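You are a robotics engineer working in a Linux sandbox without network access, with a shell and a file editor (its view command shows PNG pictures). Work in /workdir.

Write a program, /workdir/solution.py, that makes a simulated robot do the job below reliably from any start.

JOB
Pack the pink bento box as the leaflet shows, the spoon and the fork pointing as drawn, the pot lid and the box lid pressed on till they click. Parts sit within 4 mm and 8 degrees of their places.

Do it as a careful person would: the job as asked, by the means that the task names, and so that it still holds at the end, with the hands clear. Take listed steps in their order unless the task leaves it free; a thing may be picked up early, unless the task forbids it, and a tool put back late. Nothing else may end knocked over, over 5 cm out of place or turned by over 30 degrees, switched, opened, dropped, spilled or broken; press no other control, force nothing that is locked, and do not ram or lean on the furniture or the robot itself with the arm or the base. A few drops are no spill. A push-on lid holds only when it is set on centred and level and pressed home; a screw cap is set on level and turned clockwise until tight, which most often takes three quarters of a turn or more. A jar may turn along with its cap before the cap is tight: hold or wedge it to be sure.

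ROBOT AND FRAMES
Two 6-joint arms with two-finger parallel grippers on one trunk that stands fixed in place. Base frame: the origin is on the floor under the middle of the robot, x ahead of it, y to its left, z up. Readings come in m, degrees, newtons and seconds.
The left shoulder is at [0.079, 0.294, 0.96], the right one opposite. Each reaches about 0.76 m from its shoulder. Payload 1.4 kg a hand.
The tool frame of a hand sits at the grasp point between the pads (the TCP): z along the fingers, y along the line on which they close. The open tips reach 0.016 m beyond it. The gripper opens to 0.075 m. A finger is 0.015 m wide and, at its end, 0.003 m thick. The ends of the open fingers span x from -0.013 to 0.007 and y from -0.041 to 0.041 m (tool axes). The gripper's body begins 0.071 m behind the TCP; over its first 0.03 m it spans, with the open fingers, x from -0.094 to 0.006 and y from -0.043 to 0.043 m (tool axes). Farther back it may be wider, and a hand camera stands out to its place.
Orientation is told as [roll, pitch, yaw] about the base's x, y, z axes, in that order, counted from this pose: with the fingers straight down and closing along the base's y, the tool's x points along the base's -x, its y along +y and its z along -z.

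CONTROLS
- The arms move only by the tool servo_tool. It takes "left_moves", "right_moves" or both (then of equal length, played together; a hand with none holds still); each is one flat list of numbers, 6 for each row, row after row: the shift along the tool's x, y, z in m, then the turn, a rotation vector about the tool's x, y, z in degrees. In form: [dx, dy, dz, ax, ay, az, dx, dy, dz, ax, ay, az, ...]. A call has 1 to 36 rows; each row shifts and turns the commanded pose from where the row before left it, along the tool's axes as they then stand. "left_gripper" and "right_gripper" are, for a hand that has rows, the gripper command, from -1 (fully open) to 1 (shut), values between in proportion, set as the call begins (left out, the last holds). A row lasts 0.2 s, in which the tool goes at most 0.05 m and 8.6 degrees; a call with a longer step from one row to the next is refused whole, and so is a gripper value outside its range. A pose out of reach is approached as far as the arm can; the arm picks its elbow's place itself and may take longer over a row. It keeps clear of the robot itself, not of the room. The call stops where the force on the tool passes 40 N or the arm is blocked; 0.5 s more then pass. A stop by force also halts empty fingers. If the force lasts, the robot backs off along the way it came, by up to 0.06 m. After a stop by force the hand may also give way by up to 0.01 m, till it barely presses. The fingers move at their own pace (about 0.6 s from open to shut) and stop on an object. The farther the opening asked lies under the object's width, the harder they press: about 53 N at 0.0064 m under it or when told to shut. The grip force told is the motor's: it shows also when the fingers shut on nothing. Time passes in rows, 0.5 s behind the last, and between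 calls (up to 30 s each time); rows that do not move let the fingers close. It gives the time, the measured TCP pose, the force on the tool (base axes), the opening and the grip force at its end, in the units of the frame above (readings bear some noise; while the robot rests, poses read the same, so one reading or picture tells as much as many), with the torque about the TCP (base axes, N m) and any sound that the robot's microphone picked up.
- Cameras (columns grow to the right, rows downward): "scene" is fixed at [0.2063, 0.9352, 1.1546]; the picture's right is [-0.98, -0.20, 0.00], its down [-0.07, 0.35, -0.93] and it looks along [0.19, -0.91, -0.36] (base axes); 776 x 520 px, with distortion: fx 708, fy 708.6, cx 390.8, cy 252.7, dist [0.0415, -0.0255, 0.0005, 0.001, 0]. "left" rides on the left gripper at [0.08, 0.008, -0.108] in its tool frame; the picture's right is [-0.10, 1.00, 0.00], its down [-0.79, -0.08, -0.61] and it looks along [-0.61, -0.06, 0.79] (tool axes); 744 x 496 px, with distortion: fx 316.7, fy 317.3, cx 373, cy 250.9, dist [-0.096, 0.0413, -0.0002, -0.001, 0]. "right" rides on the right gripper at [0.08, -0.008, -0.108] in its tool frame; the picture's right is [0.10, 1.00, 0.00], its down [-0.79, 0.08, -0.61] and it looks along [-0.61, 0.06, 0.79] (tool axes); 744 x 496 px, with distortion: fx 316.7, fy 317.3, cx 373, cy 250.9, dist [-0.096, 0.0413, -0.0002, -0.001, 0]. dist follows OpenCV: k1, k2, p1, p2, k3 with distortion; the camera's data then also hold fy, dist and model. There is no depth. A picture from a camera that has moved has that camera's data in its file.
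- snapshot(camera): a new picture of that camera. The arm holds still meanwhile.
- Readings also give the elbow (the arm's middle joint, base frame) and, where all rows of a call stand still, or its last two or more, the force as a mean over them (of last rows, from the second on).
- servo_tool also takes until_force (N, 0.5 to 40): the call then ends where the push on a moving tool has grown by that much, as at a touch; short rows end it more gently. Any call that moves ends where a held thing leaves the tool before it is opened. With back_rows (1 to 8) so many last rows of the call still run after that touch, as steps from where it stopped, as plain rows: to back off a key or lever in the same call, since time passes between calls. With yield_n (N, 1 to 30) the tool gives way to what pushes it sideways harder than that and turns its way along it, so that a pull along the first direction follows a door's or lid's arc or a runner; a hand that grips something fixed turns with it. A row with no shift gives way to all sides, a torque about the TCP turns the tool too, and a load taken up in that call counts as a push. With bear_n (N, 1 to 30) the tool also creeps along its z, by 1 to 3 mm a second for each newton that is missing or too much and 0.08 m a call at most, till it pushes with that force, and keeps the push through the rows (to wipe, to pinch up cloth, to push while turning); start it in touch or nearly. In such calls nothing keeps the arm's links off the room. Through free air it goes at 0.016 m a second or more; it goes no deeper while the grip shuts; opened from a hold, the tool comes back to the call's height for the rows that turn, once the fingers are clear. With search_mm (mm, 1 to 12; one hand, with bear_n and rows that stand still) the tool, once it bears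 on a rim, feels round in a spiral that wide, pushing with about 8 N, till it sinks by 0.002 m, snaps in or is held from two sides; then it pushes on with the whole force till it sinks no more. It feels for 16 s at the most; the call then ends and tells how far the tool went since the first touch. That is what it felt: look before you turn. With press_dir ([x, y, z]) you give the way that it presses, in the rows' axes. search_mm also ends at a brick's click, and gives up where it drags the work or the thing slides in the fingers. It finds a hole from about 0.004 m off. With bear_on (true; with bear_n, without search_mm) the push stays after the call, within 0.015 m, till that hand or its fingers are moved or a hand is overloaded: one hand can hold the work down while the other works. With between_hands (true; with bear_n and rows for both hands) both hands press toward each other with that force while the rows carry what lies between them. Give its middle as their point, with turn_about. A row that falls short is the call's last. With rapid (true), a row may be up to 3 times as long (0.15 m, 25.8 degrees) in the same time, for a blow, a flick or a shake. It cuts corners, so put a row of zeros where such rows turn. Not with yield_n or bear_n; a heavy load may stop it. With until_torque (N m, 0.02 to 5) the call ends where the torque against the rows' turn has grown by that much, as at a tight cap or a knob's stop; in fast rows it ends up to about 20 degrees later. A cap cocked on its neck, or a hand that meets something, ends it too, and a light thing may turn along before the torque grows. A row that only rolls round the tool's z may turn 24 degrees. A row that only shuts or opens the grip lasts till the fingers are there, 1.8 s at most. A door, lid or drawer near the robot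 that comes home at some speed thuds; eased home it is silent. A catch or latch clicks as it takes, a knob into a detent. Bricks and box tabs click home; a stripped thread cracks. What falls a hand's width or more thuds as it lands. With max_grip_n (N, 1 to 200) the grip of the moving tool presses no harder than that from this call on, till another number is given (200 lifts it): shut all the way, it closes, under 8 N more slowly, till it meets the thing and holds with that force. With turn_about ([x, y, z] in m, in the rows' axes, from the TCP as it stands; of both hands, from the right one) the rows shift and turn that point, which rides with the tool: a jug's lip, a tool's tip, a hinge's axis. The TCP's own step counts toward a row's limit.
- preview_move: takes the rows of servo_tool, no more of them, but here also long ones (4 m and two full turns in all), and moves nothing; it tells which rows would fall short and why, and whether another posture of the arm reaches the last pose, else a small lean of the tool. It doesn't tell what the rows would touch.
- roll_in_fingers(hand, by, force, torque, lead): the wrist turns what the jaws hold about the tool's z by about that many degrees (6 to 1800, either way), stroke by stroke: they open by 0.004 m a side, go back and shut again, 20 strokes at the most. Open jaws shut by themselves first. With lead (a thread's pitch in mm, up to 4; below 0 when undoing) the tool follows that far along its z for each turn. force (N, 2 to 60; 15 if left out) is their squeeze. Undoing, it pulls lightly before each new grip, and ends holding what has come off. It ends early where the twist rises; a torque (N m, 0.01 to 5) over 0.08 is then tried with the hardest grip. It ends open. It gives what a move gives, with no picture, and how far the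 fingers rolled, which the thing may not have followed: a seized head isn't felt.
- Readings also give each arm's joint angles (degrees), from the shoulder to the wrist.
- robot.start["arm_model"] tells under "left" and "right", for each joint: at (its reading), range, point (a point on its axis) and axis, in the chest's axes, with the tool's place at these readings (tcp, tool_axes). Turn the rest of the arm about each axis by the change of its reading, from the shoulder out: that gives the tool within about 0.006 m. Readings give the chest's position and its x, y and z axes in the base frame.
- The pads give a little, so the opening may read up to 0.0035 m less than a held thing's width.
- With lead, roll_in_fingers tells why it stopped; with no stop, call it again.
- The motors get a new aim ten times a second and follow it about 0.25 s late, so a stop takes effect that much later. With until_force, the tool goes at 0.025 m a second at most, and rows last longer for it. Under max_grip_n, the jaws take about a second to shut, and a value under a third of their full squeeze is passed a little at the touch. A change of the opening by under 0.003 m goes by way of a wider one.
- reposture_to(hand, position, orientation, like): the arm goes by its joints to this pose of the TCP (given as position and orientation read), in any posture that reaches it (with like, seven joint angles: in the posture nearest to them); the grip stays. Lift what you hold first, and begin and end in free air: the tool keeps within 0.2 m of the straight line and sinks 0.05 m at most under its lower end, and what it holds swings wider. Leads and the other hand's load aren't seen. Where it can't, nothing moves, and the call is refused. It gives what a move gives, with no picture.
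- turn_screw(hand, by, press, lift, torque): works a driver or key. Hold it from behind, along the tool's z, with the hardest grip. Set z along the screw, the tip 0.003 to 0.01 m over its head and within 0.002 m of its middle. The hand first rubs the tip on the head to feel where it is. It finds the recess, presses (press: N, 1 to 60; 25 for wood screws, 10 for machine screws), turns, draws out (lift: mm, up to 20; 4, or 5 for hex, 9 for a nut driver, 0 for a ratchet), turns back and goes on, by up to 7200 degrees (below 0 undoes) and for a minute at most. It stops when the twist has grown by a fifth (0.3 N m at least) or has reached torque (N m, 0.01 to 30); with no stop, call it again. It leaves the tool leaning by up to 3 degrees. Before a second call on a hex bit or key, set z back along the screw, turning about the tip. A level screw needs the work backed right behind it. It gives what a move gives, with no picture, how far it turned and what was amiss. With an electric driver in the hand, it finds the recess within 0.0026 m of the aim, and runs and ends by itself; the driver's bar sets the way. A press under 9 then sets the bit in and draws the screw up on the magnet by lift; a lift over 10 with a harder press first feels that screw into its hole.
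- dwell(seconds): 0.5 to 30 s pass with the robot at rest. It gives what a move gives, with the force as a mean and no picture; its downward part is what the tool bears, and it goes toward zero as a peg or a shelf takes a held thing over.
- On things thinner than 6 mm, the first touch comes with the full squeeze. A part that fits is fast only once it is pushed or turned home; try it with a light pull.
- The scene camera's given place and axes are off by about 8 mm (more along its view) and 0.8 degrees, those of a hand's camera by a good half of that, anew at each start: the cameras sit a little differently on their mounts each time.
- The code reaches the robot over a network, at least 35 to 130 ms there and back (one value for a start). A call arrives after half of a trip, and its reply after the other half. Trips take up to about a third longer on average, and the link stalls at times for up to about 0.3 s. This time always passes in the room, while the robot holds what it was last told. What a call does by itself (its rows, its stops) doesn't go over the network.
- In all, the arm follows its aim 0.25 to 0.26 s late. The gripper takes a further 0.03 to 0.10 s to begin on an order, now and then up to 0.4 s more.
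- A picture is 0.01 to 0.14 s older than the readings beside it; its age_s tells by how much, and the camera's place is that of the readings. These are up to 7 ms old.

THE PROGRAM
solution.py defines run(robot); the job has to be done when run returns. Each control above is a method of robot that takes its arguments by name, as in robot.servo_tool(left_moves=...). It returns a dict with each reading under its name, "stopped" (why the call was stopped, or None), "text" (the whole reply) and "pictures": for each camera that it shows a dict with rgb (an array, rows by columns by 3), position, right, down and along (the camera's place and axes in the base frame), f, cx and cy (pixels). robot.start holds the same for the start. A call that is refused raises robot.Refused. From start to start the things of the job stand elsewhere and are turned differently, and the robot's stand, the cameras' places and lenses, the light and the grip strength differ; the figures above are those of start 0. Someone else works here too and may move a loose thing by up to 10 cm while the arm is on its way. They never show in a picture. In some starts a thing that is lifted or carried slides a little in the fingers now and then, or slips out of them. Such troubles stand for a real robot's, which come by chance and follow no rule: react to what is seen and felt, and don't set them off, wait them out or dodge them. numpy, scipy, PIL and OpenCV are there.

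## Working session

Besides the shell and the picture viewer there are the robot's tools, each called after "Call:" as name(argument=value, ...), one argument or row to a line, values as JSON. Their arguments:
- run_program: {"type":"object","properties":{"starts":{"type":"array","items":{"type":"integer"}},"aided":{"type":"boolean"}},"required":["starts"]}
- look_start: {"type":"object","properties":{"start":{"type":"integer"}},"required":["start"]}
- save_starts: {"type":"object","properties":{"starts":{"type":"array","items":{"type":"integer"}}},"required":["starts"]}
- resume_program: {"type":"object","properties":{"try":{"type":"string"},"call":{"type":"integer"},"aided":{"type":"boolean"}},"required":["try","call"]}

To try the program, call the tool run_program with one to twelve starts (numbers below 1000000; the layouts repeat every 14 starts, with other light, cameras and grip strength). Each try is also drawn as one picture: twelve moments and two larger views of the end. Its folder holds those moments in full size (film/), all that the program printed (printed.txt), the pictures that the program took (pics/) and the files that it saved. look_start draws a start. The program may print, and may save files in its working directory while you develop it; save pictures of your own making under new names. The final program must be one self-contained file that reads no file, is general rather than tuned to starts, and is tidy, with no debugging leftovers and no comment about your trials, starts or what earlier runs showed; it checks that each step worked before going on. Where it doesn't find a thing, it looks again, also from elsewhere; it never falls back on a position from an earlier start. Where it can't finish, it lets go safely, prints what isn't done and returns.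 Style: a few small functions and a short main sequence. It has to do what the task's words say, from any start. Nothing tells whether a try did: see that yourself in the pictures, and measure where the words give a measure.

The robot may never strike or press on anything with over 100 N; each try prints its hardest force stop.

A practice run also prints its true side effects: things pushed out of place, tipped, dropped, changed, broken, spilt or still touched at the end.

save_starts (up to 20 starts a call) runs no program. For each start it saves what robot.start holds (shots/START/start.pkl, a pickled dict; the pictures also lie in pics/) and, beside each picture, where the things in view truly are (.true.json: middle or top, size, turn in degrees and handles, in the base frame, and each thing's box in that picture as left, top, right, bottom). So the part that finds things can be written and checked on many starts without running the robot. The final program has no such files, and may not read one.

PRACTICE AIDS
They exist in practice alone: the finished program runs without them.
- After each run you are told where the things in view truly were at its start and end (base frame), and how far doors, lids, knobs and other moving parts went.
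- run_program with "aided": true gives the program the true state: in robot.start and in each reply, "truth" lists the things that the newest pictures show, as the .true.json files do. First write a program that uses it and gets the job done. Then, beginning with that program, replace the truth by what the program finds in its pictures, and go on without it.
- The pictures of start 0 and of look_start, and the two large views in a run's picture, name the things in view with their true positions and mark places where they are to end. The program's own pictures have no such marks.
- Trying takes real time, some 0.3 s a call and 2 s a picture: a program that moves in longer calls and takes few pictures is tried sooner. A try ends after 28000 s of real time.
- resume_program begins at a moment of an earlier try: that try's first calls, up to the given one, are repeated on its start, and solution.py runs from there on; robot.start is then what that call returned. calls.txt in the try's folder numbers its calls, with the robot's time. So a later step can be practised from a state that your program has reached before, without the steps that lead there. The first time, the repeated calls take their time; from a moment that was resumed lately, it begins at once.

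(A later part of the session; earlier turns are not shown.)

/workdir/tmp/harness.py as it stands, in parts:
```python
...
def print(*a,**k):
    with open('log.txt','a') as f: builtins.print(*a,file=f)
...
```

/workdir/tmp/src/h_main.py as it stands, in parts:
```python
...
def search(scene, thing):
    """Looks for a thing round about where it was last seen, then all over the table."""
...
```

Call:
run_program(
  starts=[56,58,60,62,63,64,65,66],
  aided=true,
)

```text
start 56: the program ran to its end; ended at 916 s after 600 calls; force stops 0; side effects: none; picture: runs/031_start56/film.png
truly, at the start (base frame, m): pink bento box middle [0.475, -0.067, 0.774], turned 86.0 degrees; long white divider middle [0.444, 0.418, 0.763], turned -107.0 degrees; short teal divider middle [0.586, 0.117, 0.767], turned -90.0 degrees; rice roll middle [0.534, 0.285, 0.763], turned -167.0 degrees; rice roll middle [0.342, 0.008, 0.759], turned -5.0 degrees; rice roll middle [0.458, 0.294, 0.763], turned 10.0 degrees; rice roll middle [0.365, 0.384, 0.759], turned -59.0 degrees; yellow fluted cup middle [0.601, -0.126, 0.756], turned 22.0 degrees; cherry tomato middle [0.506, 0.129, 0.761], turned -4.0 degrees; white sauce pot middle [0.638, 0.232, 0.755], turned 171.0 degrees; cream cutlery deck middle [0.398, -0.317, 0.757], turned -90.0 degrees; blue baby spoon middle [0.343, -0.1, 0.751], turned -99.0 degrees; orange baby fork middle [0.544, -0.443, 0.755], turned -180.0 degrees; green pot lid middle [0.628, -0.002, 0.753], turned 130.0 degrees; teal bento lid middle [0.544, -0.317, 0.762], turned -90.0 degrees; blue tray middle [0.471, 0.185, 0.752], turned -90.0 degrees
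truly, at the end (base frame, m): pink bento box middle [0.419, -0.054, 0.774], turned -178.0 degrees; long white divider middle [0.42, -0.054, 0.767], turned 92.0 degrees; short teal divider middle [0.376, -0.056, 0.767], turned 2.0 degrees; rice roll middle [0.482, -0.08, 0.763], turned 117.0 degrees; rice roll middle [0.442, -0.082, 0.763], turned 108.0 degrees; rice roll middle [0.439, -0.025, 0.763], turned 22.0 degrees; rice roll middle [0.482, -0.025, 0.763], turned -118.0 degrees; yellow fluted cup middle [0.374, -0.027, 0.76], turned 106.0 degrees; cherry tomato middle [0.373, -0.029, 0.764], turned -53.0 degrees; white sauce pot middle [0.377, -0.086, 0.759], turned 90.0 degrees; cream cutlery deck middle [0.42, -0.053, 0.793], turned 2.0 degrees; blue baby spoon middle [0.421, -0.083, 0.795], turned -178.0 degrees; orange baby fork middle [0.42, -0.024, 0.795], turned -177.0 degrees; green pot lid middle [0.377, -0.086, 0.772], turned 55.0 degrees; teal bento lid middle [0.419, -0.054, 0.809], turned 3.0 degrees; yellow tray middle [0.471, -0.345, 0.751], turned -90.0 degrees

start 58: the program ran to its end; ended at 801 s after 512 calls; force stops 0; side effects: none; picture: runs/031_start58/film.png
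truly, at the start (base frame, m): pink bento box middle [0.394, -0.086, 0.774], turned 58.0 degrees; long white divider middle [0.683, 0.183, 0.763], turned -6.0 degrees; short teal divider middle [0.586, 0.117, 0.767], turned -90.0 degrees; rice roll middle [0.445, 0.185, 0.763], turned 93.0 degrees; rice roll middle [0.59, 0.027, 0.759], turned 161.0 degrees; rice roll middle [0.492, 0.278, 0.763], turned -136.0 degrees; rice roll middle [0.593, -0.076, 0.759], turned 50.0 degrees; yellow fluted cup middle [0.467, 0.413, 0.756], turned 68.0 degrees; cherry tomato middle [0.545, 0.112, 0.761], turned -19.0 degrees; white sauce pot middle [0.373, 0.373, 0.755], turned 74.0 degrees; cream cutlery deck middle [0.398, -0.317, 0.757], turned -90.0 degrees; blue baby spoon middle [0.398, -0.443, 0.755], turned -180.0 degrees; orange baby fork middle [0.544, -0.443, 0.755], turned -180.0 degrees; green pot lid middle [0.697, 0.252, 0.753], turned -46.0 degrees; teal bento lid middle [0.544, -0.317, 0.762], turned -90.0 degrees; yellow tray middle [0.471, -0.345, 0.751], turned -90.0 degrees
truly, at the end (base frame, m): pink bento box middle [0.411, -0.066, 0.774], turned -178.0 degrees; long white divider middle [0.412, -0.066, 0.767], turned -88.0 degrees; short teal divider middle [0.368, -0.067, 0.767], turned 2.0 degrees; rice roll middle [0.477, -0.093, 0.763], turned 84.0 degrees; rice roll middle [0.434, -0.038, 0.763], turned -137.0 degrees; rice roll middle [0.474, -0.037, 0.763], turned -113.0 degrees; rice roll middle [0.432, -0.093, 0.763], turned -7.0 degrees; yellow fluted cup middle [0.366, -0.04, 0.76], turned -26.0 degrees; cherry tomato middle [0.366, -0.041, 0.764], turned -67.0 degrees; white sauce pot middle [0.368, -0.095, 0.759], turned -80.0 degrees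; cream cutlery deck middle [0.411, -0.065, 0.793], turned 2.0 degrees; blue baby spoon middle [0.412, -0.095, 0.795], turned -177.0 degrees; orange baby fork middle [0.413, -0.035, 0.795], turned -178.0 degrees; green pot lid middle [0.368, -0.095, 0.772], turned -132.0 degrees; teal bento lid middle [0.411, -0.066, 0.809], turned 2.0 degrees; yellow tray middle [0.471, -0.345, 0.751], turned -90.0 degrees

start 60: the program ran to its end; ended at 920 s after 617 calls; force stops 0; side effects: none; picture: runs/031_start60/film.png
truly, at the start (base frame, m): pink bento box middle [0.507, 0.064, 0.774], turned 86.0 degrees; long white divider middle [0.698, 0.408, 0.763], turned -83.0 degrees; short teal divider middle [0.586, 0.267, 0.767], turned -90.0 degrees; rice roll middle [0.42, 0.51, 0.759], turned 172.0 degrees; rice roll middle [0.365, 0.265, 0.763], turned -80.0 degrees; rice roll middle [0.353, 0.037, 0.759], turned 92.0 degrees; rice roll middle [0.53, 0.412, 0.763], turned 179.0 degrees; yellow fluted cup middle [0.395, 0.112, 0.756], turned -31.0 degrees; cherry tomato middle [0.617, 0.085, 0.757], turned 1.0 degrees; white sauce pot middle [0.317, 0.513, 0.755], turned -177.0 degrees; cream cutlery deck middle [0.398, -0.167, 0.757], turned -90.0 degrees; blue baby spoon middle [0.398, -0.293, 0.755], turned -180.0 degrees; orange baby fork middle [0.582, -0.347, 0.751], turned -10.0 degrees; green pot lid middle [0.474, 0.4, 0.757], turned -77.0 degrees; teal bento lid middle [0.544, -0.167, 0.762], turned -90.0 degrees; blue tray middle [0.471, 0.335, 0.752], turned -90.0 degrees
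truly, at the end (base frame, m): pink bento box middle [0.411, 0.04, 0.774], turned 180.0 degrees; cream cutlery deck middle [0.411, 0.041, 0.793], turned -180.0 degrees; blue baby spoon middle [0.41, 0.01, 0.795], turned -180.0 degrees; orange baby fork middle [0.412, 0.071, 0.795], turned 180.0 degrees; teal bento lid middle [0.411, 0.04, 0.809], turned -180.0 degrees; blue tray middle [0.473, 0.335, 0.752], turned -90.0 degrees; yellow tray middle [0.471, -0.195, 0.751], turned -90.0 degrees

start 62: the program ran to its end; ended at 937 s after 578 calls; force stops 0; side effects: none; picture: runs/031_start62/film.png
truly, at the start (base frame, m): pink bento box middle [0.529, -0.064, 0.774], turned -157.0 degrees; long white divider middle [0.52, 0.375, 0.763], turned -155.0 degrees; short teal divider middle [0.586, 0.117, 0.767], turned -90.0 degrees; rice roll middle [0.436, 0.076, 0.763], turned 140.0 degrees; rice roll middle [0.365, -0.161, 0.759], turned 64.0 degrees; rice roll middle [0.35, 0.197, 0.763], turned 83.0 degrees; rice roll middle [0.525, 0.129, 0.763], turned 26.0 degrees; yellow fluted cup middle [0.334, 0.391, 0.756], turned 135.0 degrees; cherry tomato middle [0.593, 0.234, 0.761], turned 26.0 degrees; white sauce pot middle [0.667, 0.187, 0.755], turned 16.0 degrees; cream cutlery deck middle [0.398, -0.317, 0.757], turned -90.0 degrees; blue baby spoon middle [0.345, -0.486, 0.751], turned 2.0 degrees; orange baby fork middle [0.534, -0.497, 0.751], turned 179.0 degrees; green pot lid middle [0.426, 0.37, 0.753], turned -2.0 degrees; teal bento lid middle [0.544, -0.317, 0.762], turned -90.0 degrees; blue tray middle [0.471, 0.185, 0.752], turned -90.0 degrees
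truly, at the end (base frame, m): pink bento box middle [0.4, -0.058, 0.774], turned 180.0 degrees; long white divider middle [0.399, -0.058, 0.767], turned 90.0 degrees; short teal divider middle [0.356, -0.058, 0.767], turned 0.0 degrees; rice roll middle [0.423, -0.03, 0.763], turned 67.0 degrees; rice roll middle [0.422, -0.084, 0.763], turned -34.0 degrees; rice roll middle [0.464, -0.032, 0.763], turned 20.0 degrees; rice roll middle [0.464, -0.085, 0.763], turned 14.0 degrees; yellow fluted cup middle [0.356, -0.029, 0.76], turned 6.0 degrees; cherry tomato middle [0.358, -0.033, 0.764], turned -25.0 degrees; white sauce pot middle [0.357, -0.087, 0.759], turned -53.0 degrees; cream cutlery deck middle [0.399, -0.058, 0.793], turned 0.0 degrees; blue baby spoon middle [0.398, -0.088, 0.795], turned -180.0 degrees; orange baby fork middle [0.399, -0.027, 0.795], turned -180.0 degrees; green pot lid middle [0.357, -0.087, 0.772], turned -72.0 degrees; teal bento lid middle [0.4, -0.058, 0.809], turned 0.0 degrees; yellow tray middle [0.471, -0.345, 0.751], turned -90.0 degrees

start 63: the program ran to its end; ended at 916 s after 602 calls; force stops 0; side effects: none; picture: runs/031_start63/film.png
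truly, at the start (base frame, m): pink bento box middle [0.563, -0.043, 0.774], turned 75.0 degrees; long white divider middle [0.432, 0.059, 0.763], turned 56.0 degrees; short teal divider middle [0.586, 0.167, 0.767], turned -90.0 degrees; rice roll middle [0.356, 0.413, 0.759], turned 62.0 degrees; rice roll middle [0.549, 0.165, 0.763], turned -174.0 degrees; rice roll middle [0.479, 0.248, 0.763], turned -78.0 degrees; rice roll middle [0.516, 0.322, 0.763], turned -36.0 degrees; yellow fluted cup middle [0.713, 0.322, 0.756], turned -153.0 degrees; cherry tomato middle [0.428, 0.253, 0.761], turned 104.0 degrees; white sauce pot middle [0.303, 0.291, 0.755], turned -156.0 degrees; cream cutlery deck middle [0.398, -0.267, 0.757], turned -90.0 degrees; blue baby spoon middle [0.344, -0.457, 0.751], turned -176.0 degrees; orange baby fork middle [0.544, -0.393, 0.755], turned -180.0 degrees; green pot lid middle [0.676, 0.237, 0.753], turned -60.0 degrees; teal bento lid middle [0.544, -0.267, 0.762], turned -90.0 degrees; yellow tray middle [0.471, -0.295, 0.751], turned -90.0 degrees
truly, at the end (base frame, m): pink bento box middle [0.392, -0.078, 0.774], turned 179.0 degrees; long white divider middle [0.392, -0.078, 0.767], turned 89.0 degrees; short teal divider middle [0.349, -0.077, 0.767], turned -1.0 degrees; rice roll middle [0.456, -0.052, 0.763], turned -8.0 degrees; rice roll middle [0.412, -0.107, 0.763], turned 177.0 degrees; rice roll middle [0.414, -0.052, 0.763], turned -69.0 degrees; rice roll middle [0.455, -0.107, 0.763], turned -68.0 degrees; yellow fluted cup middle [0.35, -0.051, 0.76], turned 129.0 degrees; cherry tomato middle [0.347, -0.051, 0.764], turned 3.0 degrees; white sauce pot middle [0.347, -0.105, 0.759], turned -58.0 degrees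; cream cutlery deck middle [0.393, -0.079, 0.793], turned 179.0 degrees; blue baby spoon middle [0.391, -0.108, 0.795], turned 180.0 degrees; orange baby fork middle [0.394, -0.05, 0.795], turned 179.0 degrees; green pot lid middle [0.347, -0.105, 0.772], turned -149.0 degrees; teal bento lid middle [0.392, -0.078, 0.809], turned 179.0 degrees; yellow tray middle [0.471, -0.295, 0.751], turned -90.0 degrees

start 64: the program ran to its end; ended at 1229 s after 851 calls; force stops 0; side effects: none; picture: runs/031_start64/film.png
truly, at the start (base frame, m): pink bento box middle [0.372, -0.049, 0.774], turned 90.0 degrees; long white divider middle [0.634, 0.257, 0.763], turned -147.0 degrees; short teal divider middle [0.536, 0.167, 0.767], turned -90.0 degrees; rice roll middle [0.469, 0.144, 0.763], turned 160.0 degrees; rice roll middle [0.52, 0.079, 0.759], turned 78.0 degrees; rice roll middle [0.272, 0.066, 0.759], turned -39.0 degrees; rice roll middle [0.669, 0.352, 0.759], turned -8.0 degrees; yellow fluted cup middle [0.481, 0.448, 0.756], turned -83.0 degrees; cherry tomato middle [0.374, 0.079, 0.757], turned -175.0 degrees; white sauce pot middle [0.403, 0.427, 0.755], turned 144.0 degrees; cream cutlery deck middle [0.348, -0.267, 0.757], turned -90.0 degrees; blue baby spoon middle [0.348, -0.393, 0.755], turned -180.0 degrees; orange baby fork middle [0.246, -0.396, 0.751], turned -81.0 degrees; green pot lid middle [0.231, 0.219, 0.753], turned -125.0 degrees; teal bento lid middle [0.494, -0.267, 0.762], turned -90.0 degrees; blue tray middle [0.421, 0.235, 0.752], turned -90.0 degrees
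truly, at the end (base frame, m): pink bento box middle [0.4, -0.007, 0.774], turned 180.0 degrees; long white divider middle [0.4, -0.008, 0.767], turned 90.0 degrees; short teal divider middle [0.357, -0.007, 0.767], turned 0.0 degrees; rice roll middle [0.464, -0.035, 0.763], turned 148.0 degrees; rice roll middle [0.421, -0.034, 0.763], turned 136.0 degrees; rice roll middle [0.421, 0.021, 0.763], turned 73.0 degrees; rice roll middle [0.463, 0.021, 0.763], turned 21.0 degrees; yellow fluted cup middle [0.356, 0.019, 0.76], turned -108.0 degrees; cherry tomato middle [0.358, 0.02, 0.764], turned -76.0 degrees; white sauce pot middle [0.356, -0.037, 0.759], turned 54.0 degrees; cream cutlery deck middle [0.4, -0.007, 0.793], turned 180.0 degrees; blue baby spoon middle [0.4, -0.037, 0.795], turned -180.0 degrees; orange baby fork middle [0.402, 0.023, 0.795], turned -180.0 degrees; green pot lid middle [0.356, -0.037, 0.772], turned -165.0 degrees; teal bento lid middle [0.4, -0.007, 0.809], turned -180.0 degrees; yellow tray middle [0.421, -0.295, 0.751], turned -90.0 degrees

start 65: the program ran to its end; ended at 896 s after 605 calls; force stops 0; side effects: none; picture: runs/031_start65/film.png
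truly, at the start (base frame, m): pink bento box middle [0.537, -0.069, 0.774], turned 16.0 degrees; long white divider middle [0.453, 0.201, 0.767], turned 53.0 degrees; short teal divider middle [0.586, 0.117, 0.767], turned -90.0 degrees; rice roll middle [0.413, 0.389, 0.759], turned 159.0 degrees; rice roll middle [0.719, 0.302, 0.759], turned 15.0 degrees; rice roll middle [0.533, 0.221, 0.763], turned 88.0 degrees; rice roll middle [0.477, 0.109, 0.763], turned -51.0 degrees; yellow fluted cup middle [0.328, -0.141, 0.756], turned 13.0 degrees; cherry tomato middle [0.339, 0.379, 0.757], turned 33.0 degrees; white sauce pot middle [0.473, 0.401, 0.755], turned 159.0 degrees; cream cutlery deck middle [0.407, -0.289, 0.757], turned -93.0 degrees; blue baby spoon middle [0.401, -0.415, 0.755], turned 178.0 degrees; orange baby fork middle [0.547, -0.421, 0.755], turned 178.0 degrees; green pot lid middle [0.358, -0.005, 0.753], turned 117.0 degrees; teal bento lid middle [0.553, -0.295, 0.762], turned -93.0 degrees; blue tray middle [0.471, 0.185, 0.752], turned -90.0 degrees
truly, at the end (base frame, m): pink bento box middle [0.409, -0.062, 0.774], turned -179.0 degrees; long white divider middle [0.409, -0.062, 0.767], turned -89.0 degrees; short teal divider middle [0.366, -0.063, 0.767], turned 0.0 degrees; rice roll middle [0.473, -0.091, 0.763], turned 70.0 degrees; rice roll middle [0.471, -0.034, 0.763], turned 32.0 degrees; rice roll middle [0.431, -0.034, 0.763], turned 100.0 degrees; rice roll middle [0.433, -0.089, 0.763], turned -61.0 degrees; yellow fluted cup middle [0.364, -0.035, 0.76], turned 35.0 degrees; cherry tomato middle [0.365, -0.038, 0.764], turned 14.0 degrees; white sauce pot middle [0.366, -0.092, 0.759], turned 73.0 degrees; cream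 cutlery deck middle [0.409, -0.062, 0.793], turned -179.0 degrees; blue baby spoon middle [0.406, -0.093, 0.795], turned -179.0 degrees; orange baby fork middle [0.411, -0.032, 0.795], turned -179.0 degrees; green pot lid middle [0.366, -0.092, 0.772], turned 149.0 degrees; teal bento lid middle [0.409, -0.062, 0.809], turned -179.0 degrees; yellow tray middle [0.479, -0.32, 0.751], turned -93.0 degrees

start 66: the program ran to its end; ended at 791 s after 533 calls; force stops 0; side effects: none; picture: runs/031_start66/film.png
truly, at the start (base frame, m): pink bento box middle [0.487, 0.012, 0.774], turned -93.0 degrees; long white divider middle [0.465, 0.261, 0.767], turned -48.0 degrees; short teal divider middle [0.586, 0.217, 0.767], turned -90.0 degrees; rice roll middle [0.348, 0.445, 0.759], turned -116.0 degrees; rice roll middle [0.359, 0.043, 0.759], turned 5.0 degrees; rice roll middle [0.635, 0.453, 0.759], turned -117.0 degrees; rice roll middle [0.526, 0.394, 0.763], turned 128.0 degrees; yellow fluted cup middle [0.301, 0.231, 0.756], turned 40.0 degrees; cherry tomato middle [0.584, 0.11, 0.757], turned -108.0 degrees; white sauce pot middle [0.377, 0.335, 0.759], turned 4.0 degrees; cream cutlery deck middle [0.4, -0.216, 0.757], turned -87.0 degrees; blue baby spoon middle [0.407, -0.342, 0.755], turned -177.0 degrees; orange baby fork middle [0.552, -0.334, 0.755], turned -177.0 degrees; green pot lid middle [0.315, -0.029, 0.753], turned 176.0 degrees; teal bento lid middle [0.546, -0.208, 0.762], turned -87.0 degrees; blue tray middle [0.471, 0.285, 0.752], turned -90.0 degrees
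truly, at the end (base frame, m): pink bento box middle [0.398, -0.003, 0.774], turned 179.0 degrees; long white divider middle [0.398, -0.003, 0.767], turned -91.0 degrees; short teal divider middle [0.354, -0.002, 0.767], turned 0.0 degrees; rice roll middle [0.46, -0.032, 0.763], turned -87.0 degrees; rice roll middle [0.419, -0.03, 0.763], turned 114.0 degrees; rice roll middle [0.462, 0.024, 0.763], turned -98.0 degrees; rice roll middle [0.42, 0.026, 0.763], turned 137.0 degrees; yellow fluted cup middle [0.354, 0.026, 0.76], turned -46.0 degrees; cherry tomato middle [0.356, 0.028, 0.764], turned -78.0 degrees; white sauce pot middle [0.352, -0.031, 0.759], turned -128.0 degrees; cream cutlery deck middle [0.398, -0.002, 0.793], turned 179.0 degrees; blue baby spoon middle [0.396, -0.031, 0.795], turned 180.0 degrees; orange baby fork middle [0.4, 0.028, 0.795], turned 179.0 degrees; green pot lid middle [0.352, -0.031, 0.772], turned -136.0 degrees; teal bento lid middle [0.398, -0.003, 0.809], turned 180.0 degrees; blue tray middle [0.471, 0.285, 0.752], turned -90.0 degrees
```

```bash
cd /workdir/tmp; python rep.py 031
```

```text
# 031_start56 S18;!long divider does not slip in;long [0.0 0.0] yaw -1.0;short [-0.3 0.2] yaw -1.0;roll [0.9 2.0];roll [1.9 -1.2];roll [1.9 0.7];roll [-0.5 1.6];SLID342;pot [3.7 0.1];cup [-1.3 -0.2];>pot lid;pot lid [-0.2 2.2 1.0];tomato [0.8 1.7];ALL 2.4 1.7 2.3 1.7 2.2 0.4 2.2 1.9;deck [-1.0 -1.0];fork [-2.0 0.1 0.5];spoon [0.0 -1.0 0.5];lid [0.0 0.0 1.0] yaw 1.0; step 14  call 598 t=912 cpu=148
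# 031_start58 S18;long [0.0 0.0];!short divider does not slip in;short [0.7 -0.8];!roll lost;roll [2.4 -0.4];roll [-0.6 -0.6];roll [-0.6 -0.4];roll [-0.1 -0.5];pot [0.2 -1.1];cup [0.7 -0.3];pot lid [0.7 -1.8 1.0];tomato [0.8 1.7];ALL 2.4 1.6 2.5 0.8 1.9 1.1 1.9 1.9;deck [0.0 1.0];fork [-3.1 -0.9 0.5];spoon [0.0 -1.0 0.5];lid [0.0 0.0 1.0]; step 14  call 510 t=797 cpu=134
# 031_start60 S18 leaflet 159/-0;stop;long [0.0 0.0];short [0.7 -0.0];roll [1.4 -1.4];roll [1.4 1.4];roll [0.4 0.6];roll [0.4 1.4];pot [-1.3 0.7];cup [2.7 0.3];pot lid [-0.3 1.7 1.0];!tomato lost;tomato [2.7 2.3];ALL 1.5 2.8 1.6 2.4 1.7 2.7 1.7 3.5;deck [0.0 0.0];stop;fork [-1.0 -1.0 0.5];spoon [1.0 0.0 0.5];lid [0.0 0.0 1.0]; step 14  call 615 t=915 cpu=169
# 031_start62 S18;long [1.0 1.0];short [-0.3 1.0];roll [0.4 -1.4];roll [1.4 3.4];>roll;roll [-0.6 -0.4];SLID262;roll [-0.6 0.4];!pot lost;pot [-0.3 0.7];cup [-0.3 -0.7];pot lid [-1.3 0.7 1.0];SLID390;>cup;tomato [-1.3 2.3];ALL 1.5 2.3 2.1 0.7 1.5 0.8 1.5 2.6;deck [1.0 0.0];fork [1.0 -1.0 0.5];stop;!spoon nogrip;stop;spoon [2.0 -1.0 0.5];lid [0.0 0.0 1.0]; step 14  call 576 t=933 cpu=177
# 031_start63 S18, spoon 6/-0;long [-0.0 1.0];short [0.7 -0.2];roll [2.9 0.3];roll [0.9 1.0];roll [-0.1 0.5];roll [0.9 -0.7];stop;pot [0.3 -2.5];stop;cup [1.2 1.1];>pot lid;pot lid [2.2 -1.5 1.0];2x(>cup);tomato [3.2 1.1];ALL 2.9 1.3 1.0 1.1 2.7 2.2 2.7 3.4;deck [-1.0 -1.0];fork [-2.5 1.0 0.5];spoon [1.5 0.0 0.5] yaw 1.0;lid [0.0 0.0 1.0]; step 14  call 600 t=912 cpu=148
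# 031_start64 S18, long divider 316/-33;!box lost;!long divider lost;3x(!long divider does not slip in;!long divider does not slip in);!long divider does not get to its place;long [0.0 -1.0];short [-0.3 -1.0];roll [1.4 -1.4];roll [1.4 -0.6];roll [-0.6 0.6];SLID466;roll [0.9 -0.5];pot [1.2 -2.1];cup [2.2 0.5];stop;>pot lid;pot lid [1.2 0.9 1.0];2x(>cup);!hand has met something over the cup;>cup;tomato [-1.3 1.3];ALL 1.5 1.5 0.8 0.7 1.8 2.4 1.8 1.8;deck [0.0 0.0];stop;fork [-2.0 -1.0 0.5];spoon [0.0 0.0 0.5];lid [0.0 0.0 1.0]; step 14  call 849 t=1225 cpu=187
# 031_start65 S18, fork 8/-0;stop;long [0.0 1.0];short [0.7 0.2];roll [-0.1 -1.0];roll [0.9 -0.2];roll [-0.1 1.7];roll [-2.1 -0.5];pot [1.2 -0.1];>roll;cup [0.2 1.5];pot lid [-0.8 2.0 1.0];tomato [0.3 4.5];ALL 1.1 0.2 1.7 1.0 2.2 1.5 2.2 4.5;deck [-1.0 0.0];fork [-3.5 0.1 0.5];spoon [2.5 1.0 0.5];lid [0.0 0.0 1.0]; step 14  call 603 t=892 cpu=144
# 031_start66 S18;long [0.0 1.0];short [-0.3 -0.2];roll [0.9 0.2];roll [0.9 -1.0];roll [-0.1 0.5];roll [-1.1 -0.7];pot [1.2 -0.5];cup [0.2 1.1];pot lid [2.2 0.5 1.0];SLID403;tomato [-0.8 -1.0];ALL 1.9 2.1 1.0 0.7 2.3 1.2 2.3 1.3;deck [-0.0 1.0];fork [-1.5 -1.0 0.5];spoon [1.5 -2.0 0.5] yaw 1.0;lid [0.0 0.0 1.0] yaw 1.0; step 14  call 531 t=787 cpu=138
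```

```bash
cd /workdir/tmp; cat > q20.py <<'E'
import re,glob,sys,numpy as np,collections
for group in sys.argv[1:]:
    D=collections.defaultdict(list);I=collections.defaultdict(list)
    for f in sorted(sum([glob.glob(f'/workdir/runs/{r}_*/log.txt') for r in group.split(',')],[])):
        for l in open(f):
            m=re.match(r'  END (.*?) \[(\S+) (\S+) ',l)
            if m: D[m[1]].append([float(m[2]),float(m[3])])
            if 'INSPECT' in l:
                for m in re.finditer(r'([a-z][a-z ]+?) [\d.]+/[\d.]+ \[(\S+) (\S+)\]=\[(\S+) (\S+) ',l.split('INSPECT ')[1][2:]):
                    v=[float(x) for x in m.groups()[1:]]
                    if max(map(abs,v))<10: I[m[1].strip()].append([v[0]-v[2],v[1]-v[3]])
    print(group)
    for k,v in D.items(): print(f'  {k:14s}',len(v),np.mean(v,0).round(1),np.std(v,0).round(1),'  seen-true',np.mean(I[k],0).round(1),np.std(I[k],0).round(1))
E
python q20.py 026,029 030,031; grep -A22 "== step 9 " ../runs/031_start65/log.txt | cut -c1-420
```

```text
026,029
  long divider   15 [-0.1  0.1] [0.7 0.8]   seen-true [-0.2 -1. ] [0.5 0.8]
  short divider  15 [-0.7  0.2] [2.9 0.7]   seen-true [-0.5  0.2] [1.1 2. ]
  roll           60 [0.6 0.1] [1.3 1.1]   seen-true [-0.5 -0. ] [0.6 0.5]
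  pot            15 [ 0.8 -0.5] [1.4 1.6]   seen-true [-0.1 -0.2] [0.5 0.5]
  cup            15 [1.8 0.3] [4.3 1.7]   seen-true [-0.2 -0.2] [0.4 0.4]
  pot lid        15 [ 1.  -0.3] [0.8 1.4]   seen-true [-0.2  0.3] [0.5 0.8]
  tomato         14 [0.4 0.8] [1.1 1.3]   seen-true [-0.2 -0.2] [0.5 0.6]
  deck           14 [-0.4  0. ] [0.5 0.7]   seen-true [-0.2 -0.3] [0.5 0.7]
  fork           13 [-0.3 -0.4] [1. 1.]   seen-true [-0.1 -0. ] [0.6 0.8]
  spoon          13 [ 0.9 -0.5] [1.1 1.2]   seen-true [-0.8 -0.2] [0.3 0.5]
  lid            13 [0. 0.] [0. 0.]   seen-true [-0.3  0. ] [1.3 1.6]
030,031
  long divider   10 [0.1 0.4] [0.3 0.7]   seen-true [-0.4 -1.2] [0.4 1.1]
  short divider  10 [ 0.1 -0.1] [0.5 0.5]   seen-true [-0.7 -0.3] [1.4 0.4]
  roll           40 [0.7 0. ] [1.1 1.2]   seen-true [-0.6  0. ] [0.6 0.5]
  pot            10 [ 0.7 -0.3] [1.3 1.2]   seen-true [0. 0.] [0.4 0.4]
  cup            10 [0.6 0.6] [1.1 0.7]   seen-true [-0.1 -0.3] [0.5 0.6]
  pot lid        10 [0.5 0.7] [1.1 1.3]   seen-true [-0.2  0.1] [0.4 0.8]
  tomato         10 [0.5 1.8] [1.5 1.3]   seen-true [-0.  -0.3] [0.5 0.8]
  deck           10 [-0.4  0.2] [0.7 0.7]   seen-true [-0.1 -0.5] [0.5 0.6]
  fork           10 [-1.9 -0.5] [1.2 0.7]   seen-true [ 0.6 -0.1] [0.6 0.3]
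  spoon          10 [ 1.1 -0.7] [0.8 0.9]   seen-true [-0.8 -0.3] [0.4 0.4]
  lid            10 [0. 0.] [0. 0.]   seen-true [0.2 0.2] [0.8 1.2]
== step 9 tomato call 461 t=685 cpu=118
  plan tomato left 0.1 [335. 381. 770. -50.  20.   0.] b123 -> 2.8 [367. -26. 791. -69.  20.  -0.] b82 
   [464] fit tomato 0.97/1.00 moved [0.6 5.2 4.5 -0.1 -0.0 0.1] true [-0.6 3.9 4.5 -0.1 -0.0 -0.0] tilt 0
   [468] fit tomato 0.83/1.00 moved [-0.7 1.3 -0.4 -0.0 -0.0 -0.2] true [-1.4 5.1 4.1 -0.1 -0.0 -0.0] tilt 0
   [471] gripped w 25.8 slid [0.3 0.0 0.9 0.0 -0.1 0.0]
   [475] fit box 0.90/0.89 moved [-0.0 1.9 0.9 0.7 0.4 0.0] true [-0.8 1.0 1.7 1.1 0.2 0.1] tilt 0
   [475] look 0.70,0.69,0.73/0.99 [-0.7 -0.0 -0.6 0.0 -0.0 0.0] true [-4.0 0.1 48.0] yaw 0.0 tilt 1 off [-4.0 -2.5 51.2 -0.7 0.1 -0.3] F [0.0 -0.7 0.8] w 25.8
   [476] go z48.0 x0.0 off [1.0 -3.0 47.0 -0.5 -0.1 0.2] F [2.0 -0.7 -0.2] w 25.8
   [477] go z36.5 x0.0 off [0.0 0.4 38.0 0.3 0.2 -0.1] F [1.1 -1.4 -0.5] w 25.8
   [478] go z25.0 x0.0 off [0.1 -0.5 25.4 -0.3 0.0 0.1] F [0.9 -0.6 -0.3] w 25.8
   [479] fit box 0.87/0.84 moved [2.3 1.9 0.1 0.1 0.1 -0.1] true [1.5 3.0 1.8 1.2 0.3 -0.0] tilt 0
   [479] look 0.48,0.51,0.51/1.00 [-0.6 -0.2 0.8 -0.0 -0.0 0.0] true [-3.0 1.1 22.0] yaw 0.0 tilt 1 off [-2.4 -1.5 25.0 -0.4 -0.1 0.2] F [0.9 -0.6 -0.3] w 25.8
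   [480] go z19.0 x0.0 off [0.1 0.9 20.0 0.1 -0.1 0.2] F [0.7 -0.8 1.2] w 25.8
   [481] go z13.0 off [-1.2 -0.7 13.1 -0.1 -0.0 0.0] F [-0.8 -0.2 0.9] w 25.8
   [482] go z8.0 off [0.3 0.6 7.9 0.1 0.1 -0.1] F [-0.3 0.8 0.8] w 25.8
   [483] goT z2.0 off [-0.2 -0.0 2.1 0.0 0.0 -0.1] F [0.8 0.5 0.9] w 25.8
   [484] before release true [0.1 4.0 0.0] yaw 0.0 tilt 1 off [-0.2 -0.0 2.1 0.0 0.0 -0.1] F [0.8 0.5 0.9] w 25.8
   [490] fit box 0.86/0.93 moved [-2.0 -3.9 -1.1 -0.8 -0.5 0.1] true [-0.5 -0.9 0.6 0.4 -0.2 0.1] tilt 0
   [490] INSPECT l roll 0.64/0.80 [-1.0 -0.5]=[-1.1 0.0 0.0]; roll 0.65/0.82 [-0.9 0.5]=[-0.1 -0.2 0.0]; roll 0.68/0.90 [-0.6 2.0]=[-0.1 1.7 0.0]; roll 0.76/0.73 [0.0 0.8]=[0.9 0.5 0.0]; cup 0.95/0.86 [0.5 1.0]=[0.2 1.5 0.0]; pot lid 1.00/1.00 [-0.5 1.7]=[-0.8 2.0 1.0]; tomato 0.50/1.00 [-0.2 3.0]=[0.3 4.5 0.0]
  END tomato [0.3 4.5 0.0] yaw 0.0 tilt 0
  ALL [-1.0 1.0 0.0] [-1.3 1.3 0.0] [-1.1 0.0 0.0] [-0.1 -0.2 0.0] [-0.1 1.7 0.0] [0.9 0.5 0.0] [-0.8 2.0 0.0] [0.2 1.5 0.0] [-0.8 2.0 1.0] [0.3 4.5 0.0]
== step 10 deck call 489 t=725 cpu=123
  plan deck right 0.1 [ 405. -296.  771.   87.   20.    0.] b96 -> 0.6 [408. -58. 808.   1.  20.  -0.] b80 
```

```bash
cd /workdir/tmp; cat > q21.py <<'E'
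import re,glob,sys,numpy as np,collections
D=collections.defaultdict(list)
for f in sorted(sum([glob.glob(f'/workdir/runs/{r}_*/log.txt') for r in ('026','029','030','031')],[])):
    name=None
    for l in open(f):
        m=re.match(r'  plan (.*?) (left|right) .*-> \S+ \[(.*?)\]',l)
        if m: name=m[1];a=[float(x) for x in m[3].split()];arm=m[2][0]
        if 'SHIFT' in l: name=None
        m=re.search(r'before release true \[(.*?)\].* off \[(.*?)\]',l)
        if m and name:
            t=np.array([float(x) for x in m[1].split()]);o=np.array([float(x) for x in m[2].split()][:3]);e=t-o
            y=np.radians(a[3]-180);ah=np.array([np.cos(y),np.sin(y)]);le=np.array([-ah[1],ah[0]])
            D[name].append([e[:2]@ah,e[:2]@le,e[2],a[3],a[4]])
for k,v in D.items():
    v=np.array(v);print(k,len(v),'true-believed ahead,left,up',v[:,:3].mean(0).round(1),v[:,:3].std(0).round(1),'corr ahead/up',np.corrcoef(v[:,0],v[:,2])[0,1].round(2))
print(np.array(D['tomato']).round(1).tolist())
E
python q21.py
```

```text
roll 100 true-believed ahead,left,up [-0.9 -0.1 -0.8] [1.2 1.  1. ] corr ahead/up -0.05
pot 25 true-believed ahead,left,up [ 0.2 -0.4 -1.1] [1.3 0.8 0.7] corr ahead/up -0.45
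cup 25 true-believed ahead,left,up [ 0.7 -0.4 -0.5] [0.8 1.1 0.8] corr ahead/up -0.38
tomato 24 true-believed ahead,left,up [ 1.3 -0.5 -0.8] [1.3 0.8 1.2] corr ahead/up -0.7
[[0.3, -0.9, -0.4, -67.0, 20.0], [-0.9, -0.1, -0.8, -0.0, 20.0], [1.9, -1.6, -1.7, -68.0, 20.0], [-0.0, -0.6, -0.6, 90.0, 15.0], [-0.8, 1.1, 1.1, -90.0, 31.0], [0.9, -0.0, 0.0, -90.0, 21.0], [0.3, 0.1, -0.4, 10.0, 20.0], [1.5, -0.7, -2.0, -72.0, 21.0], [0.6, 0.9, 0.2, 11.0, 25.0], [-0.0, -0.5, 2.4, -109.0, 20.0], [0.7, -0.6, 0.0, -109.0, 21.0], [1.4, 0.4, -1.4, 21.0, 19.0], [2.0, -0.2, -1.4, -68.0, 21.0], [4.2, 0.4, -2.7, 11.0, 39.0], [2.6, -0.8, -1.0, -110.0, 21.0], [2.4, -1.3, -1.2, -68.0, 21.0], [1.1, -0.9, -1.3, -68.0, 20.0], [0.9, -0.1, -1.6, -68.0, 20.0], [2.4, -1.8, -0.6, -90.0, 31.0], [3.6, 0.3, -3.2, -80.0, 25.0], [1.0, -2.1, 0.8, -101.0, 20.0], [0.6, -1.1, -1.2, 1.0, 19.0], [3.6, -1.7, -2.1, -69.0, 20.0], [1.9, -0.4, -0.9, 10.0, 24.0]]
```

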